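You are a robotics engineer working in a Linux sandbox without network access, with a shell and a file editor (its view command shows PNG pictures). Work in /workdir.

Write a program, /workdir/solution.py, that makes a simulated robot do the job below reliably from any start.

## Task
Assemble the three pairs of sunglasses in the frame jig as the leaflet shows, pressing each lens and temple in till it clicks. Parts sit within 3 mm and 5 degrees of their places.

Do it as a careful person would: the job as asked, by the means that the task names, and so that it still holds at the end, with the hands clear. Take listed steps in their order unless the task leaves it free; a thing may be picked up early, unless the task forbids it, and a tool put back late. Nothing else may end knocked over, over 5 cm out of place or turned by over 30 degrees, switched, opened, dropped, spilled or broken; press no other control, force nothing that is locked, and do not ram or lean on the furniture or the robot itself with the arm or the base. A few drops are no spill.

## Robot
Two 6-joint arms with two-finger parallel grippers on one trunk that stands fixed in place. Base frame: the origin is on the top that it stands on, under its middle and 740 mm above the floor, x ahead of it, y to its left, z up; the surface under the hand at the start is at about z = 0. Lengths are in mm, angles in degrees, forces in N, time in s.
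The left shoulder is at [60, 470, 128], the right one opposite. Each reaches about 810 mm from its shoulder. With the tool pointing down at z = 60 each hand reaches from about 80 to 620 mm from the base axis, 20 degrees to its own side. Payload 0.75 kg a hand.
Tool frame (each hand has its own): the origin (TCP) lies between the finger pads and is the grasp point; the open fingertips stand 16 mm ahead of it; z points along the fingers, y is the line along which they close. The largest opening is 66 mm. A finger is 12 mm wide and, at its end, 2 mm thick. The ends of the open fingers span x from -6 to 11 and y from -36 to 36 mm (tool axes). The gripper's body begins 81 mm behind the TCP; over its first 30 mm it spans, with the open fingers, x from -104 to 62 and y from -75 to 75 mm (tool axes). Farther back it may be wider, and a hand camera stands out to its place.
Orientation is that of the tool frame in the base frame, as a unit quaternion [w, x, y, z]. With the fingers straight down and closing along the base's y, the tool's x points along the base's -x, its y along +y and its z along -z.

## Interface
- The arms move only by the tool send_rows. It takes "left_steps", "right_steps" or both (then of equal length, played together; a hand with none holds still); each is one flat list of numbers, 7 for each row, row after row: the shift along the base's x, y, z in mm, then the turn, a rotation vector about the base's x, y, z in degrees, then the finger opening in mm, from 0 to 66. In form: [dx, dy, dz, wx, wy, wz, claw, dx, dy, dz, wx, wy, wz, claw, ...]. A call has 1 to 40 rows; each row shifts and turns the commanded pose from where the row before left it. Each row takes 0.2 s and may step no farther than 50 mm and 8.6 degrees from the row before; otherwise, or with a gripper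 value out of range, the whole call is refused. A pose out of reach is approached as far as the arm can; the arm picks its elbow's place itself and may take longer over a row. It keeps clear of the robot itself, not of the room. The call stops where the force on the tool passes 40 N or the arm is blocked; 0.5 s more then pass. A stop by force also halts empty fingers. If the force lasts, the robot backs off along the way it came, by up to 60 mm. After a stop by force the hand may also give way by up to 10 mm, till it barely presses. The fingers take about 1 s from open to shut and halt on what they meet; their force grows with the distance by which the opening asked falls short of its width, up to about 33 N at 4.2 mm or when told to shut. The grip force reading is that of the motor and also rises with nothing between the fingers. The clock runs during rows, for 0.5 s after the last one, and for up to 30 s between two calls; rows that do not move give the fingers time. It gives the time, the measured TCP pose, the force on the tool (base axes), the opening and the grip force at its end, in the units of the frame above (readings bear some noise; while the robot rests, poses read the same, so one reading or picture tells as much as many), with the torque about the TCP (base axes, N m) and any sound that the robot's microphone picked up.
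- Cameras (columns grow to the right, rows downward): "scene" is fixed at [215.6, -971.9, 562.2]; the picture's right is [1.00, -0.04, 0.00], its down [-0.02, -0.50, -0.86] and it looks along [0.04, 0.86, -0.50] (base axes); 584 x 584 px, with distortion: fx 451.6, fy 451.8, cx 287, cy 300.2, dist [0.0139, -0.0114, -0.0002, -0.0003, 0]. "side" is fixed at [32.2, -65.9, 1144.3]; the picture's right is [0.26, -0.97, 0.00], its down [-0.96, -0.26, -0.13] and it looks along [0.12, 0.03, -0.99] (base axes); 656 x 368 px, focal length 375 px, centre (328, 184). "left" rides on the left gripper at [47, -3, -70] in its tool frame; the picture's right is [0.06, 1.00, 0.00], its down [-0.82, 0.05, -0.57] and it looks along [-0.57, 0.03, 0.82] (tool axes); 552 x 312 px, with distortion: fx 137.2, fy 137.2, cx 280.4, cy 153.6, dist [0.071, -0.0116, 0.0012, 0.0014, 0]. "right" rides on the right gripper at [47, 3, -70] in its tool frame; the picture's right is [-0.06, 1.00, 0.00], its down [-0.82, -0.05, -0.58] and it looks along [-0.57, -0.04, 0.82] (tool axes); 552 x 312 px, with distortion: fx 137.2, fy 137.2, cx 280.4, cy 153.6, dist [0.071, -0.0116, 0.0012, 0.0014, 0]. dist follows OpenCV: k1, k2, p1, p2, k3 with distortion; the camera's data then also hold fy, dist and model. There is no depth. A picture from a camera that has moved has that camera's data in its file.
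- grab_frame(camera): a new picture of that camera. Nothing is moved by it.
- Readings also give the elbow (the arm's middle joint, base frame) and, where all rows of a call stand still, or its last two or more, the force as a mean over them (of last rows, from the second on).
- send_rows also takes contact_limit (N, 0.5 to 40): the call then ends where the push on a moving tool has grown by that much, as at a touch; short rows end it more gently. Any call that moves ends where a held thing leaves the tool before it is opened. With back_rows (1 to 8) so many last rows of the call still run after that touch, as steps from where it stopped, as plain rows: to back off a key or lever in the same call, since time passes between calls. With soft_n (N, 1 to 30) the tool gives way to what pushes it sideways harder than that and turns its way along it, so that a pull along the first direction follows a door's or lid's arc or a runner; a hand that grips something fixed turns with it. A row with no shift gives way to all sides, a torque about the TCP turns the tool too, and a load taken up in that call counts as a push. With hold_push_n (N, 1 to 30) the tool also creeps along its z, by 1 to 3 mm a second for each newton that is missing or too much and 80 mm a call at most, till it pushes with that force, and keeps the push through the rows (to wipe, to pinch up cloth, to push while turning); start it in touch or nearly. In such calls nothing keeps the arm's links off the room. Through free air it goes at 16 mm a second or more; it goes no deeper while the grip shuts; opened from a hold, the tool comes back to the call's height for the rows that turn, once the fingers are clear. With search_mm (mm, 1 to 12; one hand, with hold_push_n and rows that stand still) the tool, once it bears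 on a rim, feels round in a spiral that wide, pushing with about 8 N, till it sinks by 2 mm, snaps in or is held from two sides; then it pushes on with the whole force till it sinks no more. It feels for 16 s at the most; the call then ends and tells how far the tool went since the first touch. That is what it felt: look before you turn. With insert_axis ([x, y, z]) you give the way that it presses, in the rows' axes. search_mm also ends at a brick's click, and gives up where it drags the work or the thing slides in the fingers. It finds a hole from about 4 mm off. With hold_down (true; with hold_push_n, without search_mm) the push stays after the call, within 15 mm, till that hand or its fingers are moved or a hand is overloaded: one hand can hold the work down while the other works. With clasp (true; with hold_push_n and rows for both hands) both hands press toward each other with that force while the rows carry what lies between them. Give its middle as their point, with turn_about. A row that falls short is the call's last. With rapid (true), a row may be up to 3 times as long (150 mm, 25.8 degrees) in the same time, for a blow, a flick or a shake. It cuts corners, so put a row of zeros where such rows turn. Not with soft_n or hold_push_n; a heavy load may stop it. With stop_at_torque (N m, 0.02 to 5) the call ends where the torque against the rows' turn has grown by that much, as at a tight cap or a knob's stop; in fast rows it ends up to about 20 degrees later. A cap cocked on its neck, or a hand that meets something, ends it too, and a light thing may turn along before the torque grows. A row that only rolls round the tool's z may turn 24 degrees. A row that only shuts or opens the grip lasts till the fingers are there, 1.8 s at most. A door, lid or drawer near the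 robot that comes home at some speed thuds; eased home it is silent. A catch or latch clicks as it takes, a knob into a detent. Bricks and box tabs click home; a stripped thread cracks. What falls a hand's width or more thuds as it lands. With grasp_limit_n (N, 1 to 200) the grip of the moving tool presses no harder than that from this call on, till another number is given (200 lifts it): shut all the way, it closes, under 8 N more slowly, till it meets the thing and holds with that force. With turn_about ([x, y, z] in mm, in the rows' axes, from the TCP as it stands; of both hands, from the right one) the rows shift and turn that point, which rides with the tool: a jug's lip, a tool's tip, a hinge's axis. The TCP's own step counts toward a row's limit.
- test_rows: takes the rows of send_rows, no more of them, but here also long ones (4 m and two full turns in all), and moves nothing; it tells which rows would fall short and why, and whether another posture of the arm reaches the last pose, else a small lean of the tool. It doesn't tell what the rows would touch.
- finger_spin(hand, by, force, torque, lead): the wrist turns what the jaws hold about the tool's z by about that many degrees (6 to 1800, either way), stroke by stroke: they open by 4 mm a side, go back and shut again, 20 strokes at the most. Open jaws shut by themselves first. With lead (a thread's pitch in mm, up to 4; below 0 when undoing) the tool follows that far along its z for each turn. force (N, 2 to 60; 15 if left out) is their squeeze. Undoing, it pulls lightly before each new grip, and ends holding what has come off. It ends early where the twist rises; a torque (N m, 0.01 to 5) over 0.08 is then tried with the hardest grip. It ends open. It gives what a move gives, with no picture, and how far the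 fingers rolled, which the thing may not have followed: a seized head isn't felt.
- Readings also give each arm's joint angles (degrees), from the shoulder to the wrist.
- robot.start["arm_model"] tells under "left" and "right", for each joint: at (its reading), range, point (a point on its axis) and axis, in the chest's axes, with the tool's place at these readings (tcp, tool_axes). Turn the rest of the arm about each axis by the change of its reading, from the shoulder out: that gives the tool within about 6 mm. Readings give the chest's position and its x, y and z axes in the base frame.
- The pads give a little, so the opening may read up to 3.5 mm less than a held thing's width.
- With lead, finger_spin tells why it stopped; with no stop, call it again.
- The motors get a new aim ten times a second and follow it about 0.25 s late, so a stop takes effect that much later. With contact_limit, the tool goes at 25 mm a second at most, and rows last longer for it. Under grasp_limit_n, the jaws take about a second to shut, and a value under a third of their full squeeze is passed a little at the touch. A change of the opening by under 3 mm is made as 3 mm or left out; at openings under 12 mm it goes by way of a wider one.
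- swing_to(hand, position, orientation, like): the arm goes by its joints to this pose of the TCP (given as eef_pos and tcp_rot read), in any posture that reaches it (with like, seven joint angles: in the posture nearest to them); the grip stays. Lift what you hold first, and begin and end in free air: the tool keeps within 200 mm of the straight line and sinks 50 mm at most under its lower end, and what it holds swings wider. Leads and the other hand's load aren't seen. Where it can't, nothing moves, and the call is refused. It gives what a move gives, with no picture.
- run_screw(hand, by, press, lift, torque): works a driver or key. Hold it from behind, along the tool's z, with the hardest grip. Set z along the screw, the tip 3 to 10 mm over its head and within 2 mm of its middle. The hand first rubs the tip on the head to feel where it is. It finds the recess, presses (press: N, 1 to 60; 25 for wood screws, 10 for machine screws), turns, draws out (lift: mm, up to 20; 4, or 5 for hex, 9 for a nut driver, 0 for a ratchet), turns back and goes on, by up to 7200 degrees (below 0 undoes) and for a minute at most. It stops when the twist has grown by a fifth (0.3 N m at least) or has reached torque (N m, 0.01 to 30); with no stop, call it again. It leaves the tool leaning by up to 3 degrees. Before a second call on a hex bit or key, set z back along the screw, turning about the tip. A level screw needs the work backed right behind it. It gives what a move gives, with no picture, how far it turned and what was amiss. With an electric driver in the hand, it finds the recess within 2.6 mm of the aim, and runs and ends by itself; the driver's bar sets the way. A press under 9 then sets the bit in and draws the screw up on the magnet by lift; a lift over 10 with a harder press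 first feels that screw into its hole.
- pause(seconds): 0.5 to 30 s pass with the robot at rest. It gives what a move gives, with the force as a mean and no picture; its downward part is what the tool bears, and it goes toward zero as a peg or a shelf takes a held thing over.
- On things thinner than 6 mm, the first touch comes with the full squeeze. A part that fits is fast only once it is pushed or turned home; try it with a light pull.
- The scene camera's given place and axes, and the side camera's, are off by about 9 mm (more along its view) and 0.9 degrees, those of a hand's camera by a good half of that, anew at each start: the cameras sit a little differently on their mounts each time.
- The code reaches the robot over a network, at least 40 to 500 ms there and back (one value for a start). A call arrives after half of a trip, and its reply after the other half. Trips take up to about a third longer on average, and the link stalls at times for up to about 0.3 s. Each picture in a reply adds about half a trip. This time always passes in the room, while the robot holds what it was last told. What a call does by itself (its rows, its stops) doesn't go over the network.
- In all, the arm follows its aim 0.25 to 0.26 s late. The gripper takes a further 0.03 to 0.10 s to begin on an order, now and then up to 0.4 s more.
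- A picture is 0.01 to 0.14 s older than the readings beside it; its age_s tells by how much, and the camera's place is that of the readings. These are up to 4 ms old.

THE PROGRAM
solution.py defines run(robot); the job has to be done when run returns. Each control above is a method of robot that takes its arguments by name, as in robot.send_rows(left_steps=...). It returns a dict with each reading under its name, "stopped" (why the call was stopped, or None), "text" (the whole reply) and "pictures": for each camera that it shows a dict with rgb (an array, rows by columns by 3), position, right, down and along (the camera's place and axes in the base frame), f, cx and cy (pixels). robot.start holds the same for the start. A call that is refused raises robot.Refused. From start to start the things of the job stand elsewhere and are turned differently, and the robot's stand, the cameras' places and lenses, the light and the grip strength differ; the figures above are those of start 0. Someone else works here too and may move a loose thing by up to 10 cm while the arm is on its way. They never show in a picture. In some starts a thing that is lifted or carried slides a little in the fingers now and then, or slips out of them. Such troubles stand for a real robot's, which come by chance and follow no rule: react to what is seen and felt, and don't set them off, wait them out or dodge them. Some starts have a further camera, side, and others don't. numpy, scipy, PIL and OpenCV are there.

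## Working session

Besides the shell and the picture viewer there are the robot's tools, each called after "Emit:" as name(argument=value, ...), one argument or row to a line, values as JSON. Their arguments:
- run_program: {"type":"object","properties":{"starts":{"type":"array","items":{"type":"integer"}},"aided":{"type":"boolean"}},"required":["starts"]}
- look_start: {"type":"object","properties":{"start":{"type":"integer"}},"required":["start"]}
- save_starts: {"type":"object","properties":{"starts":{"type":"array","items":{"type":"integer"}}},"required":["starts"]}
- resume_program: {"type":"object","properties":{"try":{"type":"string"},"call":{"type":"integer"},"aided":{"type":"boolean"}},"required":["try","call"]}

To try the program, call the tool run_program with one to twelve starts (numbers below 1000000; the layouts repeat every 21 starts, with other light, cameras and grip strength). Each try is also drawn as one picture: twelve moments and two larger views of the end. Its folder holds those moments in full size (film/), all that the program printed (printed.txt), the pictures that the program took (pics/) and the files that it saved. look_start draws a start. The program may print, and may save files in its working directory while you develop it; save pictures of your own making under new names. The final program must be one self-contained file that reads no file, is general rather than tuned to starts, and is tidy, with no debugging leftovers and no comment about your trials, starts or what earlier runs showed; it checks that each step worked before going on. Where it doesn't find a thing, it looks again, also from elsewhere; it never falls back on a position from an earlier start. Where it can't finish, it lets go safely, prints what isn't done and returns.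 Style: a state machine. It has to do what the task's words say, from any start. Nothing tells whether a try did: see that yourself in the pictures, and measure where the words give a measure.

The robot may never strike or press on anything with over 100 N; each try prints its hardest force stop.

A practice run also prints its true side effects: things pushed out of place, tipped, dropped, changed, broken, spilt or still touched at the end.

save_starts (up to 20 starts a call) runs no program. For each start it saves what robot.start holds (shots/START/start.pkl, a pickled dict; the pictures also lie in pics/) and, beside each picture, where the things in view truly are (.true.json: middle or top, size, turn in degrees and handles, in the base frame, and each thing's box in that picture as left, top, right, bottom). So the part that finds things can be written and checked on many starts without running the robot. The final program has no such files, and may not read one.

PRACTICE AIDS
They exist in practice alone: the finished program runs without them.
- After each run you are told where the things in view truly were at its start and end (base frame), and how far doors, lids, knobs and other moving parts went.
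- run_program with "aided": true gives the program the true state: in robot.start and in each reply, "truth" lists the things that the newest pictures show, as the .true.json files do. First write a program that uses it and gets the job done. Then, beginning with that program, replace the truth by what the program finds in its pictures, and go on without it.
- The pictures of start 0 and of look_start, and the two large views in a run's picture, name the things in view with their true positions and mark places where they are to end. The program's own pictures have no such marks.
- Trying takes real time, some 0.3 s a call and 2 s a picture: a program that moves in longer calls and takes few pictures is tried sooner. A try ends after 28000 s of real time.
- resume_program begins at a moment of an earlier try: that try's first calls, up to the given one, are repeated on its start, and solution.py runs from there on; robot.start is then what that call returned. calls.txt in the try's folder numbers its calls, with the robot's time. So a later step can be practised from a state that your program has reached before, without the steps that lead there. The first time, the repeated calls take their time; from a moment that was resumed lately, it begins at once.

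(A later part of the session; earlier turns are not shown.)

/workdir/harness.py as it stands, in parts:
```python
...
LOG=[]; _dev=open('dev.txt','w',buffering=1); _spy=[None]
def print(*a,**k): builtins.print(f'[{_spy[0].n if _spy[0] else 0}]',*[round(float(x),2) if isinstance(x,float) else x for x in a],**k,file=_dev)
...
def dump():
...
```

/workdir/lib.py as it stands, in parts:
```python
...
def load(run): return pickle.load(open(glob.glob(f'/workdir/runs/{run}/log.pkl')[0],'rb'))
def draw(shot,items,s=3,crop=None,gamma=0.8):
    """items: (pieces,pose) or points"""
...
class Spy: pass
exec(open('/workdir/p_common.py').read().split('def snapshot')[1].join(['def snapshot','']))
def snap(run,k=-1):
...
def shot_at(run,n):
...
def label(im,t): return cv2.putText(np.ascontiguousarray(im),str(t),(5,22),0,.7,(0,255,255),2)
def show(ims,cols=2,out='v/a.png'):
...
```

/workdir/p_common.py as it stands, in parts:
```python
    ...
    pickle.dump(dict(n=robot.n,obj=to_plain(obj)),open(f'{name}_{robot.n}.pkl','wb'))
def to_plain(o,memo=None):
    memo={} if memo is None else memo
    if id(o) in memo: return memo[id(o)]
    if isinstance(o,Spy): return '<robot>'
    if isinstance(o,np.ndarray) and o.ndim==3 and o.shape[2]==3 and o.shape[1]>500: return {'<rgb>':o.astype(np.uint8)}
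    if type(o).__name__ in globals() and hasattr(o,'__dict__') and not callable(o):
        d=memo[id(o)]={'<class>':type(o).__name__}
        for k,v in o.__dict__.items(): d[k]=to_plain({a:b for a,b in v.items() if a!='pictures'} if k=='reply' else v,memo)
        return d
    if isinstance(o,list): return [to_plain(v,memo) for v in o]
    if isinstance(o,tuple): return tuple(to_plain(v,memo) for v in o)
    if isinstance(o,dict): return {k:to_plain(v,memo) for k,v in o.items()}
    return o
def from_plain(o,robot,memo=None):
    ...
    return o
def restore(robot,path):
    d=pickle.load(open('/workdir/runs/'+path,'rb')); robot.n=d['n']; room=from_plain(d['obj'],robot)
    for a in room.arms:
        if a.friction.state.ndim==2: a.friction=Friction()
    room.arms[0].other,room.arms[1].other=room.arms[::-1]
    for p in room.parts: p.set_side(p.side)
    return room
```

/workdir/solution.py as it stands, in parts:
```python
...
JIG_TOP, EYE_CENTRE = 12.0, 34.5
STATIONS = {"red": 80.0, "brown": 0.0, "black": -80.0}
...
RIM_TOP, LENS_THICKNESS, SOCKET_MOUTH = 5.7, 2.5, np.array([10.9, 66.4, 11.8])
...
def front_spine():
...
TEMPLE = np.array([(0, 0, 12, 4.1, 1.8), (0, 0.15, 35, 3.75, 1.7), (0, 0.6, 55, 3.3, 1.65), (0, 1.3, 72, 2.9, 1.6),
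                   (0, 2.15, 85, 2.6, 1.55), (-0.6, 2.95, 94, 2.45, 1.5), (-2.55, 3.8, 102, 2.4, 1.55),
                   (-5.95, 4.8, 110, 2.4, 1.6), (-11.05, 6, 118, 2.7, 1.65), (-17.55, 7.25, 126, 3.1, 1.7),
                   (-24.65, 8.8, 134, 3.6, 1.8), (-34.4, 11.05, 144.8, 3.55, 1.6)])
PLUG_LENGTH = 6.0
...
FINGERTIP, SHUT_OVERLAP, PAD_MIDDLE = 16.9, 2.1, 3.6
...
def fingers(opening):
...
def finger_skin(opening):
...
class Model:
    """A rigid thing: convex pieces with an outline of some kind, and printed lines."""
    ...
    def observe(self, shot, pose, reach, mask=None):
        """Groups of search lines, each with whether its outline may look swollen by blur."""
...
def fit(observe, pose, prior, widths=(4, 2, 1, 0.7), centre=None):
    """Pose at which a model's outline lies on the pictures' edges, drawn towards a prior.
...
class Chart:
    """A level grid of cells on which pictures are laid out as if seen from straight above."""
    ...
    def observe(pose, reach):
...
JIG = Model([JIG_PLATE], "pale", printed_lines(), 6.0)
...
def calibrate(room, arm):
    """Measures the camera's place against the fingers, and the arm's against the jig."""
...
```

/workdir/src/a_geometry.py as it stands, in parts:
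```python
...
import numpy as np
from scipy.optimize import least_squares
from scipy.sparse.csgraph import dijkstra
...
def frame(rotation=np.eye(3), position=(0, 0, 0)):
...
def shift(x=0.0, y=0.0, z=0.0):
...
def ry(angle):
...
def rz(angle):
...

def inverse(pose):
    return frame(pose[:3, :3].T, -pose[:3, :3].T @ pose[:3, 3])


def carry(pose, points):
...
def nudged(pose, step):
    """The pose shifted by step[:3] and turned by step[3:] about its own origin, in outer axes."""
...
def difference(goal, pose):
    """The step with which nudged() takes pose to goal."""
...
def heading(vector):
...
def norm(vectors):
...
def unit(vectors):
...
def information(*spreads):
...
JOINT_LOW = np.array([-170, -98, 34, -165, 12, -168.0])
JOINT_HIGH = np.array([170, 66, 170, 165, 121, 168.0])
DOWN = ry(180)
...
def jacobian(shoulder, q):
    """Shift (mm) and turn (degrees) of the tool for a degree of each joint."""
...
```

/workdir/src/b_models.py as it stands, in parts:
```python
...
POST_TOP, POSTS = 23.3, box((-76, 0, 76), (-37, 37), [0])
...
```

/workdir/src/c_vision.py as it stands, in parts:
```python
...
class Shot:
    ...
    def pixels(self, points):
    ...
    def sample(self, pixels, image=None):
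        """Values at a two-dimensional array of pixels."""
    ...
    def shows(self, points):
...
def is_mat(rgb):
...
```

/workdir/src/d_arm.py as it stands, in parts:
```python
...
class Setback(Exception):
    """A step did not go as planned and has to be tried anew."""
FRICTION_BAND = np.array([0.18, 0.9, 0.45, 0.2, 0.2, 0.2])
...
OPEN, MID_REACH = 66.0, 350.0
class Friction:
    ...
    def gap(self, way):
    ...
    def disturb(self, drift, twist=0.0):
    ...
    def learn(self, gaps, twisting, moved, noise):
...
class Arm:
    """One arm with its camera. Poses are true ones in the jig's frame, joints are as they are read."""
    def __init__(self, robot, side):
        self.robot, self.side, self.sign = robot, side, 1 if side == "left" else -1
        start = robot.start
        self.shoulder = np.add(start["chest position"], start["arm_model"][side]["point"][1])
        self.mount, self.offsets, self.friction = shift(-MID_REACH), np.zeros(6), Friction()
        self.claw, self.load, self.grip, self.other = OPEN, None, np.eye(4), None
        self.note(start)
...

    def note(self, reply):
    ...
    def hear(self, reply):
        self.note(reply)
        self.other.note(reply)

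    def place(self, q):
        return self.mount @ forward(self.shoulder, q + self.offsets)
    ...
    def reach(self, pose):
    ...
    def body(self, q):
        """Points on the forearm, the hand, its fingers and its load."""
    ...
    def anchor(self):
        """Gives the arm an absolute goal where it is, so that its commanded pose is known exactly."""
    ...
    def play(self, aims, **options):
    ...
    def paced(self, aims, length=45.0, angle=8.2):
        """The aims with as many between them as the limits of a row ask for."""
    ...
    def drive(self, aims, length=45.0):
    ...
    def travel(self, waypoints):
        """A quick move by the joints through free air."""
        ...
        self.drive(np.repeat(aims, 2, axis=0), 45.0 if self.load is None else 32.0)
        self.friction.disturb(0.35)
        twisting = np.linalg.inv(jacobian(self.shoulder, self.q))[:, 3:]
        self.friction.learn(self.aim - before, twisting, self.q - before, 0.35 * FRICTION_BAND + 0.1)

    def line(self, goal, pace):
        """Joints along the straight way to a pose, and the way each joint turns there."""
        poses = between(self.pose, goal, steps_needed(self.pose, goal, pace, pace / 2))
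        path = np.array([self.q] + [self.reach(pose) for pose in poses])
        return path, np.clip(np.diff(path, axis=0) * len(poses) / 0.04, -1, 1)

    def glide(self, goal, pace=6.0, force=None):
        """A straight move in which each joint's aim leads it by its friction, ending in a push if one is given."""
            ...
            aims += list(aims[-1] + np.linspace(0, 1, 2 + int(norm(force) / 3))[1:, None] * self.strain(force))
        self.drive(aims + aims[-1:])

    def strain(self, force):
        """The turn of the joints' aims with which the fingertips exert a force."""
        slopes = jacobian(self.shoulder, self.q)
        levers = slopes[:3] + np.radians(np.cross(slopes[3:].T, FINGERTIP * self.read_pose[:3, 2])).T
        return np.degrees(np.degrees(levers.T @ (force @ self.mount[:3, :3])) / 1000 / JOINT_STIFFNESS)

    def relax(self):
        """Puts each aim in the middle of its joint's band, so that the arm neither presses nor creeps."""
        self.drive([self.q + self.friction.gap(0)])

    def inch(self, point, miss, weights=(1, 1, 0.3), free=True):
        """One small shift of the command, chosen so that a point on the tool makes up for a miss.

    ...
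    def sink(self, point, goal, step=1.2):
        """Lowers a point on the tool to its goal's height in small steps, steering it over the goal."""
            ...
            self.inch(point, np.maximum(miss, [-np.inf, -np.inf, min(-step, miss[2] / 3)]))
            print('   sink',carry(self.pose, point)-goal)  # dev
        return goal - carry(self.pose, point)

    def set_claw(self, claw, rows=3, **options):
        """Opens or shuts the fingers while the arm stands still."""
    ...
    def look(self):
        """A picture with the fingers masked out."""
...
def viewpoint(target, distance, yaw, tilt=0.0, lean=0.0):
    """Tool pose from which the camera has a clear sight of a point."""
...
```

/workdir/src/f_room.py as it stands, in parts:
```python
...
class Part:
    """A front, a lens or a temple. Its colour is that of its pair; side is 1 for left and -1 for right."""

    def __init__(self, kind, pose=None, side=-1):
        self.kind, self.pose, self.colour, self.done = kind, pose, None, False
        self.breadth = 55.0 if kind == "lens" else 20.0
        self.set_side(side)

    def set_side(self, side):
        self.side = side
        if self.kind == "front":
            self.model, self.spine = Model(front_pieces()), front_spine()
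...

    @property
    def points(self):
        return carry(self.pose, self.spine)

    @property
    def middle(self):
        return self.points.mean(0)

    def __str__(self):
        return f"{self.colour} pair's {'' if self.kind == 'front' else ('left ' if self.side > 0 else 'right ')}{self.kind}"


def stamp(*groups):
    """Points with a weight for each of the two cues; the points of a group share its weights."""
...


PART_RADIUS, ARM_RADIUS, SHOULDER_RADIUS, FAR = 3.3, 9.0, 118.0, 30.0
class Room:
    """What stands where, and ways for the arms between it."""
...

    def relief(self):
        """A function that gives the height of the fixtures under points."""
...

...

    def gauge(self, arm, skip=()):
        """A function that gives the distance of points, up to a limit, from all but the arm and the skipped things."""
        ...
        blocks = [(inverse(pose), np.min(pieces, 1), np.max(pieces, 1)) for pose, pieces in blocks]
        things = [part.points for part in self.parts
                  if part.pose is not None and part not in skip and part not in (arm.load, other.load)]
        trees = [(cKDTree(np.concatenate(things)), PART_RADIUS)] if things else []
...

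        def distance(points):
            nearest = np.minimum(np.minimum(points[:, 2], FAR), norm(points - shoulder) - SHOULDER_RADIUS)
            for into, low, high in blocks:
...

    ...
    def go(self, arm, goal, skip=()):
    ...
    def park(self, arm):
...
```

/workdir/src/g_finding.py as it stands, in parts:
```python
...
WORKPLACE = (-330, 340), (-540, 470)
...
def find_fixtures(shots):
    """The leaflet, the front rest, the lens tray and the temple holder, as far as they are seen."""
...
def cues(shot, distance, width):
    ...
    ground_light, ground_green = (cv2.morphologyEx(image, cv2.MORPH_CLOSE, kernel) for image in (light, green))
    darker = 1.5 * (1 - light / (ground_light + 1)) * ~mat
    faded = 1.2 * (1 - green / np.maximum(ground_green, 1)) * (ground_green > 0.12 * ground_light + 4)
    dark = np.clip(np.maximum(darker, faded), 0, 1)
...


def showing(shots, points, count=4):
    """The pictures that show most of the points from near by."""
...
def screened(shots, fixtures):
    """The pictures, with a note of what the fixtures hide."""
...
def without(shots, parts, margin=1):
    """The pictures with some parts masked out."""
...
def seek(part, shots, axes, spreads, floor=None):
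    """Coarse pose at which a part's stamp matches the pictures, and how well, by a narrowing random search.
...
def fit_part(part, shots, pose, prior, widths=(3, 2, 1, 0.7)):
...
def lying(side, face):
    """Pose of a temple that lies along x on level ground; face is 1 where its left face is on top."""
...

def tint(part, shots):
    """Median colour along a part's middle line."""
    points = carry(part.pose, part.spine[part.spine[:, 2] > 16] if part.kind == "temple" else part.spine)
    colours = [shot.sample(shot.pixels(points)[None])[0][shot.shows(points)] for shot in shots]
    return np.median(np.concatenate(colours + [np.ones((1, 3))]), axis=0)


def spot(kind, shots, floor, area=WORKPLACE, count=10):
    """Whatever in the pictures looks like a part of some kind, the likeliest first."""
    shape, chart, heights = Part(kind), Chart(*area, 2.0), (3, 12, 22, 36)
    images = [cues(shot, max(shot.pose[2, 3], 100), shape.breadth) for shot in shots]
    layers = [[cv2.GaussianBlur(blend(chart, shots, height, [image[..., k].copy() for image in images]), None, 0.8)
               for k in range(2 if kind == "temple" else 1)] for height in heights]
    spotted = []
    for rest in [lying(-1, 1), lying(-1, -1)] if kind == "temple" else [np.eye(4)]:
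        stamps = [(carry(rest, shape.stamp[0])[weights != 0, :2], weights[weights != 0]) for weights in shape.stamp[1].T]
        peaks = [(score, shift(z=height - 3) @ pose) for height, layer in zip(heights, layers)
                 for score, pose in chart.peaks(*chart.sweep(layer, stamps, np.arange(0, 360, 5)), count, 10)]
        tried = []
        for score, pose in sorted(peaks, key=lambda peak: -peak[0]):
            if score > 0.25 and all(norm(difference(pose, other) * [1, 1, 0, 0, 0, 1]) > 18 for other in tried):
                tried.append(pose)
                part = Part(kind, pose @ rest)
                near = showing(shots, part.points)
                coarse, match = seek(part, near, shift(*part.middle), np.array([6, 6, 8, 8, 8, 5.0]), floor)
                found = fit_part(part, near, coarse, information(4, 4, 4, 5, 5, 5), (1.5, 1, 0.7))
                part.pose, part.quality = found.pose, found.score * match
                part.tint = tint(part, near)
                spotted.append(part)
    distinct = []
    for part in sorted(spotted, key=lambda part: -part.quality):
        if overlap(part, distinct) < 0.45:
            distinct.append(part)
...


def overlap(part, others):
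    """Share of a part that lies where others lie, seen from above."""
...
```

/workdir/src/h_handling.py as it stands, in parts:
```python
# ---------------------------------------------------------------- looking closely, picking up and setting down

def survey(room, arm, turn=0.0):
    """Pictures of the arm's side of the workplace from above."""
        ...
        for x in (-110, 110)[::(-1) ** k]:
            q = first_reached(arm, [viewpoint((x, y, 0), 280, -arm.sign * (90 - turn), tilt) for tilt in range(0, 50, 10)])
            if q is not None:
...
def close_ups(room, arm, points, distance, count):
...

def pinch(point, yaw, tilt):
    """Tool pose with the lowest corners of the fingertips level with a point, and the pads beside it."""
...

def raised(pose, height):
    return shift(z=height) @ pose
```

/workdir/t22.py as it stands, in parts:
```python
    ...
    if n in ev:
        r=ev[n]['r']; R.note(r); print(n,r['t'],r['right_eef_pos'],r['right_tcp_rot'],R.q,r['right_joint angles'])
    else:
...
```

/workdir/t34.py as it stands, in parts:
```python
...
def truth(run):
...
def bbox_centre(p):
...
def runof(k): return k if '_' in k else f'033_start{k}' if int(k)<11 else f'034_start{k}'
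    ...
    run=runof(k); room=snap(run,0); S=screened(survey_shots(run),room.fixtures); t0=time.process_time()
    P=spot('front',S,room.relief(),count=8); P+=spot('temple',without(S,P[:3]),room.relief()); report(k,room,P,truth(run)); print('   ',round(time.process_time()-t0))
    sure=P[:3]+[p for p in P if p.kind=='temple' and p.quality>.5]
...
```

View /workdir/v/layouts.png

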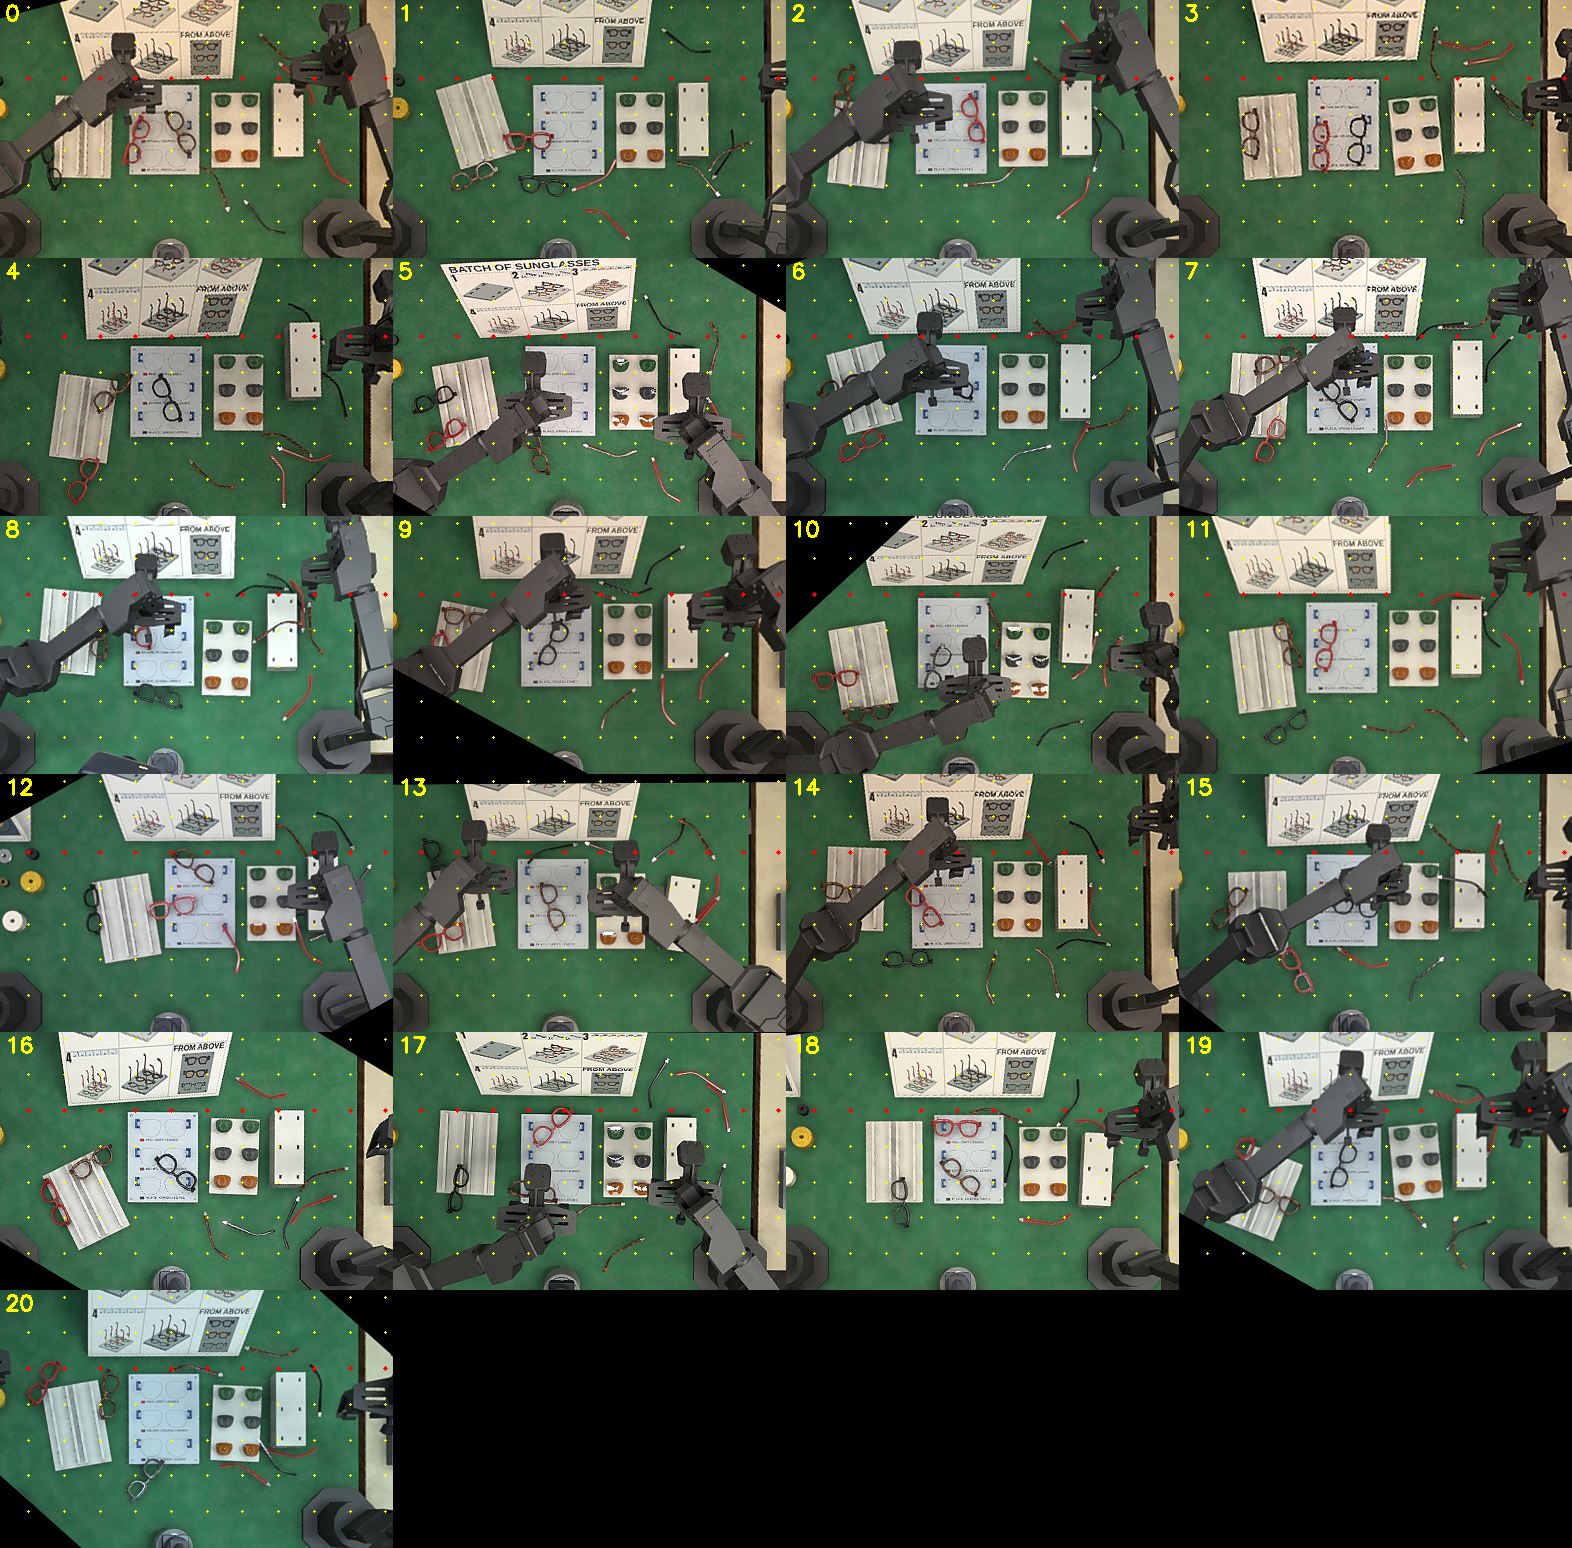

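```bash
cd /workdir && cp -r src src_v8 && python - <<'E'
s=open('src/g_finding.py').read()
old=s[s.index("def tint(part, shots):"):s.index("def spot(")]
new='''def tint(part, shots):
    """How red and how blue a part is beside its green, with the mat's colour as the measure."""
    points = carry(part.pose, part.spine[part.spine[:, 2] > 16] if part.kind == "temple" else part.spine)
    colours = np.concatenate([shot.sample(shot.pixels(points)[None])[0][shot.shows(points)] for shot in shots] + [np.ones((1, 3))])
    mat = np.concatenate([shot.rgb[is_mat(shot.rgb)] for shot in shots] + [np.ones((1, 3))])
    colours = colours[colours.min(1) <= np.percentile(colours.min(1), 60)]
    return np.median(colours, axis=0), np.median(mat, axis=0)


def twin(part):
    """The part of the other hand that lies closest to a lens or a temple."""
    other = Part(part.kind, part.pose, -part.side)
    if part.kind == "temple":
        spin = Rotation.align_vectors(part.points - part.middle, other.spine - other.spine.mean(0))[0].as_matrix()
        other.pose = frame(spin, part.middle - spin @ other.spine.mean(0))
    return other


def examine(part, shots, floor):
    """Fits a part to pictures of the place where it is thought to lie."""
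    coarse, match = seek(part, shots, shift(*part.middle), np.array([6, 6, 6, 7, 7, 5.0]), floor)
    found = fit_part(part, shots, coarse, information(4, 4, 4, 5, 5, 5), (2, 1.5, 1, 0.7))
    part.pose, part.quality = found.pose, found.score * match


def leftness(part, shots):
    """By how much the left one of a pair fits the pictures better than the right one."""
    return sum(each.side * fit_part(each, shots, each.pose, information(4, 4, 4, 5, 5, 5), (2, 1, 0.7, 0.5, 0.5)).score
               for each in (part, twin(part)))


'''
s=s.replace(old,new)
old=s[s.index("                near = showing(shots, part.points)"):s.index("                spotted.append(part)")]
s=s.replace(old,"                examine(part, showing(shots, part.points), floor)\n")
open('src/g_finding.py','w').write(s)
E
cat > t38.py <<'E'
from t34 import *
out=[]
for k in sys.argv[1:]:
    run=runof(k); room=snap(run,0); txt=open(f'runs/{run}/dev.txt').read(); L,R=room.arms; T=truth(run); floor=room.relief()
    cand=[Part(kind,pose) for kind,pose,q,_,_ in pickle.load(open(f'/tmp/cand_{k}.pkl','rb')) if q>.42]
    jobs=[]
    for j,ids in re.findall(r'part (\d) \[(.+)\]',txt):
        old=room.parts[int(j)]; c=[p for p in cand if p.kind==old.kind and norm(p.middle-carry(old.pose,old.spine).mean(0))<25]
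        if c: jobs.append((min(c,key=lambda p:norm(p.middle-carry(old.pose,old.spine).mean(0))),ids))
    for post in POSTS: jobs.append((Part('lens',room.fixtures['tray'][0]@shift(*post)@shift(1,0,POST_TOP),int(np.sign(post[1]))),re.search(r'tray \[(.*)\]',txt)[1]))
    for p,ids in jobs:
        S=without(screened([shot_at(run,int(n)) for n in ids.split(',')],room.fixtures),[c for c in cand if c is not p]); was=p.pose
        examine(p,S,floor); c=carry(inverse(R.mount),bbox_centre(p))
        t=min([t for t in T.values() if {'temple':'in temple','front':'sunglass front','lens':' lens'}[p.kind] in t['name'] and 'tray' not in t['name']],key=lambda t:norm(t['centre'][:2]-c[:2]))
        out.append(dict(k=k,kind=p.kind,name=t['name'],d=norm(t['centre'][:2]-c[:2]),q=p.quality,tint=tint(p,S),left=leftness(p,S) if p.kind!='front' else 0,move=difference(p.pose,was),pose=p.pose,side=S[0].side))
pickle.dump(out,open(f'/tmp/t38_{sys.argv[1]}.pkl','wb'))
E
(python t38.py 0 1 2 3 4 5 6 7 8 9 &  python t38.py 10 11 12 13 14 15 16 17 19 20; wait)
cat > t39.py <<'E'
from lib import *
D=sum([pickle.load(open(f,'rb')) for f in glob.glob('/tmp/t38_*.pkl')],[])
print(sorted({d['name'] for d in D}))
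for kind in ('front','temple','lens'):
    E=[d for d in D if d['kind']==kind]; print(kind,len(E),'q',np.percentile([d['q'] for d in E],[0,3,10,50,100]))
    for col in sorted({d['name'].split()[0] for d in E}):
        F=[d for d in E if d['name'].split()[0]==col]; c=np.log(np.array([d['tint'] for d in F])+3); r=c[:,:,0]-c[:,:,1]; b=c[:,:,2]-c[:,:,1]
        print('  ',col,'r',np.percentile(r[:,0],[0,10,50,90,100]),'r-mat',np.percentile(r[:,0]-r[:,1],[0,10,50,90,100]),'b-mat',np.percentile(b[:,0]-b[:,1],[0,50,100]))
    if kind!='front': print('   left',np.percentile([d['left']*(1 if 'left' in d['name'] else -1) for d in E],[0,2,5,10,25,50,100]))
    if kind=='lens': print(np.percentile(np.abs([d['move'] for d in E]),[50,90,100],axis=0))
for d in D:
    if d['q']<.42 or (d['kind']!='front' and d['left']*(1 if 'left' in d['name'] else -1)<.025): print(d['k'],d['name'][:22],round(d['d']),round(d['q'],2),round(d['left'],3),d['move'].round(0))
E
python t39.py | cut -c1-400 | head -70
```

```text
['black left-hand plug-in temple', 'black right-hand plug-in temple', 'black sunglass front', 'brown left-hand plug-in temple', 'brown right-hand plug-in temple', 'brown sunglass front', 'green left-hand lens', 'green right-hand lens', 'grey left-hand lens', 'grey right-hand lens', 'orange left-hand lens', 'orange right-hand lens', 'red left-hand plug-in temple', 'red right-hand plug-in temple', '
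front 30 q [0.58 0.67 0.7  0.78 0.85]
   black r [-0.1  -0.08 -0.02  0.03  0.06] r-mat [0.47 0.49 0.57 0.59 0.62] b-mat [0.19 0.29 0.33]
   brown r [0.28 0.29 0.38 0.43 0.44] r-mat [0.9  0.9  0.94 1.02 1.05] b-mat [0.02 0.12 0.16]
   red r [1.03 1.03 1.09 1.24 1.26] r-mat [1.53 1.6  1.71 1.83 1.88] b-mat [0.29 0.33 0.36]
temple 55 q [0.44 0.53 0.67 0.83 1.08]
   black r [-0.11 -0.06 -0.    0.07  0.09] r-mat [0.51 0.52 0.57 0.61 0.62] b-mat [0.22 0.29 0.33]
   brown r [0.28 0.32 0.46 0.5  0.51] r-mat [0.86 0.91 1.02 1.05 1.08] b-mat [-0.1   0.07  0.21]
   red r [0.91 0.99 1.15 1.21 1.28] r-mat [1.49 1.55 1.7  1.79 1.87] b-mat [0.22 0.33 0.37]
   left [-0.04 -0.01  0.01  0.05  0.08  0.12  0.26]
lens 60 q [0.05 0.06 0.09 0.46 0.79]
   green r [-0.45 -0.38 -0.33 -0.25 -0.12] r-mat [0.16 0.19 0.24 0.3  0.41] b-mat [-0.    0.05  0.17]
   grey r [-0.1  -0.09 -0.05  0.01  0.01] r-mat [0.49 0.51 0.52 0.55 0.55] b-mat [0.3  0.34 0.35]
   orange r [0.53 0.54 0.58 0.64 0.67] r-mat [1.09 1.11 1.15 1.18 1.19] b-mat [-0.92 -0.6  -0.5 ]
   left [-0.07 -0.03 -0.02 -0.01  0.02  0.06  0.22]
[[ 1.12  0.88  0.72  1.61  2.14  1.12]
 [ 5.38 17.42  4.52 14.43  5.2   4.41]
 [10.98 31.32 12.24 20.4  16.53 15.04]]
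10 green right-hand lens 16 0.08 -0.002 [-7. 19. 12. 20. 12.  6.]
10 green left-hand lens 5 0.1 -0.009 [-1. -1. -2. -4.  0. -2.]
11 orange right-hand lens 5 0.4 -0.027 [-1.  0.  1. -1. -1.  0.]
11 green right-hand lens 33 0.09 -0.009 [ 8. 31. -1. 16. 13.  4.]
11 green left-hand lens 18 0.2 -0.0 [ -0.  15.   4. -14.   0.   1.]
12 brown left-hand plug-i 4 0.82 -0.013 [-1.  1.  1. -1. -4.  0.]
12 orange left-hand lens 5 0.4 0.083 [-1. -1.  1.  0. -5.  2.]
12 green right-hand lens 4 0.19 -0.047 [-2.  1.  0. -2.  2. -1.]
12 green left-hand lens 8 0.11 0.215 [-3. -7.  5.  2. -9.  0.]
13 red right-hand plug-in 3 0.54 0.006 [-1. -2. -3. -5.  4. -1.]
13 orange right-hand lens 1 0.33 0.003 [-0. -0.  1. -1. -3. -0.]
13 green right-hand lens 20 0.09 0.019 [-6. 18.  7. 20.  2. 15.]
13 green left-hand lens 33 0.19 0.007 [  2.  30.  -6. -19.   3.   1.]
14 green right-hand lens 3 0.19 -0.08 [ -1.   1.   1.  -5. -10.  -1.]
14 green left-hand lens 3 0.13 0.0 [-1. -1.  1.  5. -3. -0.]
15 orange left-hand lens 5 0.59 0.009 [-1. -1.  0.  2. -1.  0.]
15 green right-hand lens 25 0.07 0.008 [ 3. 17.  3. 14. -4.  4.]
15 green left-hand lens 8 0.3 0.032 [-1. -1.  2.  5. -2. -3.]
16 orange right-hand lens 2 0.41 -0.053 [-1.  0. -1. -1. -1.  1.]
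16 orange left-hand lens 3 0.51 -0.069 [-3. -0. -4. 12.  1. -5.]
16 green right-hand lens 11 0.07 0.021 [ -6. -14.   2.   4.  -1.  -6.]
16 green left-hand lens 29 0.17 0.022 [ -5.  25.   6.   3. -17.   3.]
17 orange left-hand lens 5 0.4 0.019 [ 0. -1.  0. -1. -1. -0.]
17 green right-hand lens 6 0.18 -0.031 [-0. -1.  0. -1. -0. -1.]
17 green left-hand lens 6 0.32 0.078 [-0. -1.  0.  0.  1.  1.]
19 black left-hand plug-i 3 0.66 -0.038 [-3. -1. -3.  2. -1. -1.]
19 orange right-hand lens 4 0.39 -0.058 [-2.  1. -0.  1. -4. -1.]
19 green right-hand lens 4 0.13 -0.05 [-1.  1. -0. -1. -3. -2.]
19 green left-hand lens 22 0.05 -0.033 [-11.  20.   1.  -7.   5.  -7.]
20 red left-hand plug-in  6 0.91 0.019 [ 0.  1. -5. -2.  6. -0.]
20 orange right-hand lens 7 0.4 -0.019 [-1.  1.  2. -0. -4. -1.]
20 green right-hand lens 12 0.06 0.024 [-6. 14.  8. 14. -7.  5.]
20 green left-hand lens 8 0.14 0.005 [-1. -1.  1.  2. -4. -3.]Traceback (most recent call last):
  File "/workdir/t38.py", line 10, in <module>
    for post in POSTS: jobs.append((Part('lens',room.fixtures['tray'][0]@shift(*post)@shift(1,0,POST_TOP),int(np.sign(post[1]))),re.search(r'tray \[(.*)\]',txt)[1]))
                                                                                                                                 ~~~~~~~~~~~~~~~~~~~~~~~~~~~~~~~^^^
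TypeError: 'NoneType' object is not subscriptable
```

```bash
cd /workdir && cat > t40.py <<'E'
from t34 import *
ims=[]
for k in sys.argv[1:]:
    run=runof(k); room=snap(run,0); txt=open(f'runs/{run}/dev.txt').read()
    for n in re.search(r'tray \[(.*)\]',txt)[1].split(','):
        s=shot_at(run,int(n)); ims.append(label(draw(s,[carry(room.fixtures['tray'][0],POSTS+[0,0,24])],2,(250,150)),k))
show(ims,4)
D=sum([pickle.load(open(f,'rb')) for f in glob.glob('/tmp/t38_*.pkl')],[])
for c in ('green','grey','orange'): print(c,[ (d['tint'][0].round().astype(int).tolist(),d['tint'][1].round().astype(int).tolist()) for d in D if d['name'].startswith(c+' left')][:5])
E
python t40.py 10 11 13 16; grep -L 'tray \[' runs/033_start*/dev.txt
```

```text
green [([50, 78, 55], [59, 110, 77]), ([54, 64, 51], [61, 106, 71]), ([52, 78, 54], [55, 100, 69]), ([46, 61, 44], [54, 96, 63]), ([51, 71, 48], [63, 106, 70])]
grey [([50, 55, 55], [59, 110, 77]), ([55, 57, 54], [61, 106, 71]), ([52, 53, 52], [55, 100, 69]), ([48, 50, 45], [54, 96, 63]), ([54, 53, 50], [63, 106, 70])]
orange [([125, 69, 25], [59, 110, 77]), ([145, 80, 31], [61, 106, 71]), ([122, 65, 21], [55, 100, 69]), ([113, 62, 21], [54, 96, 63]), ([139, 71, 23], [63, 106, 70])]
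runs/033_start1/dev.txt
```

View /workdir/v/a.png

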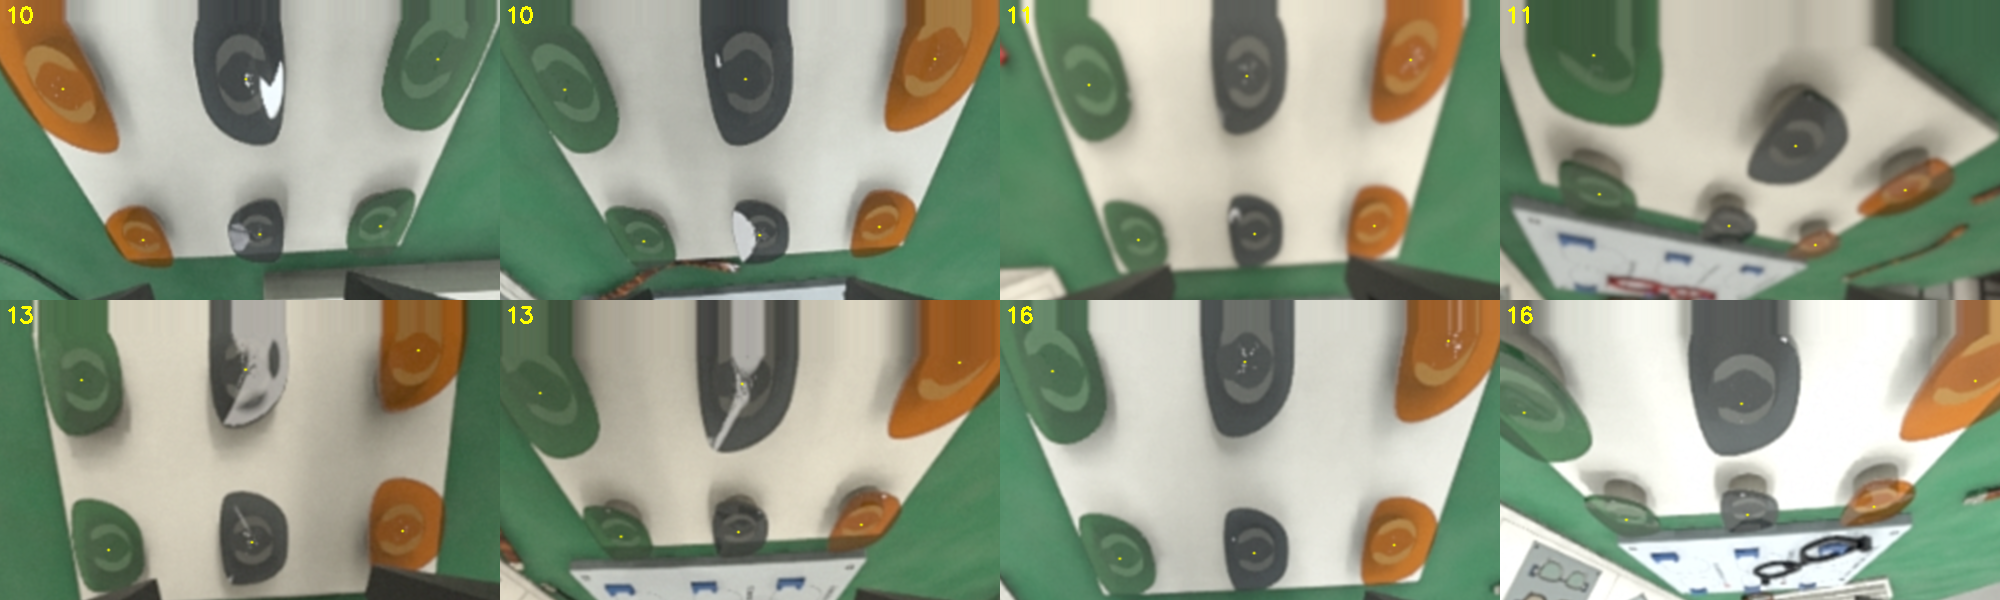

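```bash
cd /workdir && python - <<'E'
import re
def sub(f,old,new,cnt=1):
    s=open(f).read(); assert old in s,(f,old); open(f,'w').write(s.replace(old,new,cnt))
def between(f,a,b,new):
    s=open(f).read(); i=s.index(a); j=s.index(b,i) if b else len(s); open(f,'w').write(s[:i]+new+s[j:])
open('ed.py','w').write('''def sub(f,old,new,cnt=1):
    f='/workdir/src/'+f; s=open(f).read(); assert old in s,(f,old); open(f,'w').write(s.replace(old,new,cnt))
def between(f,a,b,new):
    f='/workdir/src/'+f; s=open(f).read(); i=s.index(a); j=s.index(b,i) if b else len(s); open(f,'w').write(s[:i]+new+s[j:])
''')
sub('src/a_geometry.py','from scipy.optimize import least_squares','from scipy.optimize import least_squares, linear_sum_assignment')
sub('src/a_geometry.py','def inverse(pose):','def raised(pose, height):\n    return shift(z=height) @ pose\n\n\ndef inverse(pose):')
g='src/g_finding.py'
sub(g,"    darker = 1.5 * (1 - light / (ground_light + 1)) * ~mat\n","    bare = mat & (green > 0.7 * np.median(np.r_[green[mat], 40]))\n    darker = 1.5 * (1 - light / (ground_light + 1)) * ~bare\n")
between(g,"def tint(part, shots):","def twin(",'''def redness(part, shots):
    """How much redder than the mat a part is, glare left out."""
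    points = carry(part.pose, part.spine[part.spine[:, 2] > 16] if part.kind == "temple" else part.spine)
    colours = [shot.sample(shot.pixels(points)[None])[0][shot.shows(points)] for shot in shots]
    colours, mat = (np.concatenate(found + [np.ones((1, 3))]) for found in (colours, [s.rgb[is_mat(s.rgb)] for s in shots]))
    colours = colours[colours.min(1) <= np.percentile(colours.min(1), 60)]
    return np.log((np.median(colours, axis=0) + 3) / (np.median(mat, axis=0) + 3)) @ [1, -1, 0]


''')
sub(g,'''def spot(kind, shots, floor, area=WORKPLACE, count=10):
    """Whatever in the pictures looks like a part of some kind, the likeliest first."""
    shape, chart, heights = Part(kind), Chart(*area, 2.0), (3, 12, 22, 36)''','''def spot(shape, shots, floor, area=WORKPLACE, count=10):
    """Whatever in the pictures looks like a given part, the likeliest first."""
    kind, chart, heights = shape.kind, Chart(*area, 2.0), (3, 12, 22, 36)''')
sub(g,"[lying(-1, 1), lying(-1, -1)]","[lying(shape.side, 1), lying(shape.side, -1)]")
sub(g,"part = Part(kind, pose @ rest)","part = Part(kind, pose @ rest, shape.side)")
sub(g,"                examine(part, showing(shots, part.points), floor)\n","                examine(part, showing(shots, part.points), floor)\n                spotted.append(part)\n") if 'spotted.append' not in open(g).read() else None

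d='src/d_arm.py'
sub(d,"self.claw, self.load, self.grip, self.other = OPEN, None, np.eye(4), None","self.claw, self.load, self.grip, self.other, self.clicked = OPEN, None, np.eye(4), None, False")
sub(d,"        self.other.note(reply)\n","        self.other.note(reply)\n        self.clicked |= any(sound in str(reply.get(\"heard\")) for sound in (\"snap\", \"click\"))\n")
between(d,"        self.friction.disturb(0.35)\n","    def line(",'''        self.friction.disturb(0.35)
        self.learn_from(before, 0.35 * FRICTION_BAND + 0.1)

    def learn_from(self, before, noise):
        twisting = np.linalg.inv(jacobian(self.shoulder, self.q))[:, 3:]
        self.friction.learn(self.aim - before, twisting, self.q - before, noise)

''')
sub(d,"        self.drive(aims + aims[-1:])\n",'''        self.drive(aims + aims[-1:])
        if force is None:
            self.learn_from(path[0], 0.2 * FRICTION_BAND + 0.06)

    def descend(self, goal, point, tolerance=1.2):
        """Glides down to a pose, if need be anew, till a point on the tool has come to its place."""
        for again in (True, True, False):
            self.glide(goal)
            miss = carry(goal, point) - carry(self.pose, point)
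            print('   descend', miss, difference(goal, self.pose)[3:])  # dev
            if norm(miss[:2]) < tolerance or not again:
                return
            self.glide(raised(goal, 16))
''')
sub(d,"    def relax(self):",'''    def pressing(self, step):
        """Presses down harder and harder till a click is heard, yielding each force."""
        base = self.q + self.friction.gap(self.line(raised(self.pose, -1), 6)[1][-1])
        for force in range(step, 37, step):
            if self.clicked or not self.play(self.paced([base + self.strain(np.array([0, 0, -force]))] * 3)):
                return
            yield force

    def relax(self):''')
s=open(d).read(); s=re.sub(r"        print\('      (expect|moved).*\n","",s); s=s.replace("            print('   sink',carry(self.pose, point)-goal)  # dev\n",""); open(d,'w').write(s)

f='src/f_room.py'
between(f,"    def __init__(self, kind, pose=None, side=-1):","    def set_side",'''    def __init__(self, kind, pose=None, side=-1):
        self.kind, self.pose, self.colour = kind, pose, None
        self.known, self.done, self.looks = False, False, 0
        self.quality, self.redness, self.leftness = 0.0, 0.0, 0.0
        self.width, self.breadth = {"front": (46.0, 20.0), "lens": (34.2, 55.0), "temple": (6.0, 20.0)}[kind]
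        self.set_side(side)

''')
between(f,"    def __str__(self):","def stamp(",'''    @property
    def face(self):
        """Which side of a lying temple is on top."""
        return 1 if self.pose[2, 1] > 0 else -1

    def __str__(self):  # dev
        return f"{self.colour} {self.kind} {self.side}"  # dev


''')
sub(f,"    def relief(self):",'''    @property
    def loose(self):
        return [part for part in self.parts if not part.done]

    def relief(self):''')
sub(f,"def gauge(self, arm, skip=()):","def gauge(self, arm, skip=(), ground=0.0):")
sub(f,"np.minimum(np.minimum(points[:, 2], FAR),","np.minimum(np.minimum(points[:, 2] - ground, FAR),")
sub(f,'''        things = [part.points for part in self.parts
                  if part.pose is not None and part not in skip and part not in (arm.load, other.load)]''','''        things = [part.points for part in self.parts if part not in (*skip, arm.load, other.load)]''')
h='src/h_handling.py'
sub(h,"looking closely, picking up and setting down","looking closely")
between(h,"def pinch(",None,'''def measure_load(arm):
    """Measures anew how a part sits between the fingers; tells how well it was seen."""
    shot = arm.look()
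    found = fit_part(arm.load, [shot], shot.tool @ inverse(arm.grip), information(2, 2, 2, 4, 4, 4), (6, 4, 2, 1, 0.7))
    print('   in hand', shot.n, found.score, found.count, arm.opening, difference(inverse(shot.tool) @ found.pose, inverse(arm.grip)))  # dev
    arm.grip, arm.load.pose = inverse(found.pose) @ shot.tool, found.pose
    return shot, found.score


def registered(shot, front, load):
    """The picture with its pose set right by the seated front that it shows."""
    found = fit_part(front, without([shot], [load], 2), front.pose, information(1.5, 1.5, 1.2, 0.4, 0.4, 0.4))
    print('   front', shot.n, found.score, found.count, difference(found.pose, front.pose))  # dev
    if found.score < 0.4:
        raise Setback("the front is not seen in its seat")
    shot = copy.copy(shot)
    shot.pose = front.pose @ inverse(found.pose) @ shot.pose
    return shot


def measure_plug(arm, front):
    """Measures with both cameras where a held temple's plug stands over a front."""
    temple = arm.load
    temple.pose = arm.pose @ inverse(arm.grip)
    shots = [registered(each.look(), front, temple) for each in (arm, arm.other)]
    stem = Model(temple.model.pieces[2:])
    found = fit(lambda at, reach: [group for shot in shots for group in stem.observe(shot, at, reach)],
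                temple.pose, information(1.5, 1.5, 1.5, 1.5, 1.5, 3), (4, 2.5, 1.5, 1, 0.7))
    print('   plug', found.score, found.count, difference(found.pose, temple.pose))  # dev
    arm.grip, temple.pose = inverse(found.pose) @ arm.pose, found.pose
''')
s=open(h).read(); open(h,'w').write(s.replace("def survey(room, arm, turn=0.0):","def survey(room, arm, swing):").replace("(90 - turn)","(90 - swing)"))
E
grep -n "spotted" src/g_finding.py
cat > src/i_planning.py <<'E'
# ---------------------------------------------------------------- planning how to take a part and where to put it

PADS = np.array([PAD_MIDDLE, 0, FINGERTIP])
WORKING_FACE = -1


def pinch(point, yaw, tilt):
    """Tool pose with the lowest corners of the fingertips level with a point, and the pads beside it."""
    rise = 5 * abs(np.sin(np.radians(tilt)))
    return shift(*point) @ shift(z=rise) @ rz(yaw) @ DOWN @ ry(-tilt) @ shift(*-PADS)


def temple_grip(side, face, height, slant, depth=1.8):
    """Tool pose in a temple's frame: across its width from one face, pointing by the slant towards its plug."""
    below, point, above = [[np.interp(height + step, TEMPLE[:, 2], TEMPLE[:, k]) for k in range(3)] for step in (-4, 0, 4)]
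    bend = heading(np.subtract(above, below)[::-2])
    return shift(*np.multiply(point, (1, -side, 1))) @ ry(bend) @ rz(-90 * face) @ ry(-90) @ pinch((0, 0, -depth), 0, -slant)


def grips(part, working):
    """Ways to take a part: the tool's pose in its frame, the opening, and a cost. A working grip suits the assembly."""
    if part.kind == "temple":
        heights, slants = ((35, 29, 42), (30, 23, 36)) if working else ((55, 75, 35, 95, 20, 115, 132), (0, 22, -22, 42, -42))
        return [(temple_grip(part.side, part.face, height, slant), opening, 0.4 * i + 0.4 * j + 1.5 * k)
                for i, height in enumerate(heights) for j, slant in enumerate(slants) for k, opening in enumerate((22, 15))]
    centres = [(-0.4, eye * EYE_CENTRE, 0) for eye in (1, -1)] if part.kind == "front" else [(-1.2, 0, -1)]
    return [(pinch(centre, yaw, tilt), part.width + spare, abs(tilt) / 15 + 0.3 * (tilt < 0) + 1.5 * (spare < 12))
            for centre in centres for yaw in (90, -90) for tilt in (0, 12, -12, 24, -24, 34, -34) for spare in (12, 7)]


def taking(part, pose, grip):
    """Tool pose for a grip. A temple is taken with level fingers, and rolls into line as they shut."""
    tool = pose @ grip
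    if part.kind != "temple":
        return tool
    axis, pads = unit(np.cross(tool[:3, 1], pose[:3, 1])), carry(tool, PADS)
    roll = -np.degrees(np.arctan(tool[2, 1] / np.cross(axis, tool[:3, 1])[2]))
    return nudged(shift(*pads), np.r_[0, 0, 0, roll * axis]) @ shift(*-pads) @ tool


def backed(tool, distance):
    """The tool drawn up by a distance, keeping the middle between its fingers."""
    across = tool[:3, 1]
    return shift(*distance * unit([0, 0, 1] - across[2] * across)) @ tool


def access(arm, tool, openings, gauge, loose=()):
    """How the hand fares on its way down to a pose: a cost, infinite if it cannot get there, and loose parts in its way."""
    poses = [backed(tool, distance) for distance in (2.5, 12, 30)]
    joints = [arm.joints(pose) for pose in [tool, *poses]]
    if any(q is None for q in joints):
        return np.inf, []
    tips = np.concatenate([carry(pose, finger_skin(openings[0])) for pose in poses]
                          + [carry(tool, finger_skin(opening)) + [0, 0, 2.5] for opening in openings[1:]])
    bulk = np.concatenate([arm.bulk(q) for q in joints[1::2]])
    clearance = min(gauge(tips).min(), gauge(bulk).min() - 9)
    if clearance < 0.3:
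        return np.inf, []
    gaps = [min(cKDTree(tips - [0, 0, 2]).query(part.points)[0].min() - PART_RADIUS, cKDTree(bulk).query(part.points)[0].min() - 14)
            if norm(part.middle - tool[:3, 3]) < 220 else FAR for part in loose]
    strained = np.maximum(14 - np.minimum(joints[0] - JOINT_LOW, JOINT_HIGH - joints[0]), 0).sum() / 7
    cost = strained + 1.5 * max(2.4 - clearance, 0) + sum(max(3 - gap, 0) + 6 * (gap < 0.7) for gap in gaps)
    return cost, [part for part, gap in zip(loose, gaps) if gap < 0.7]


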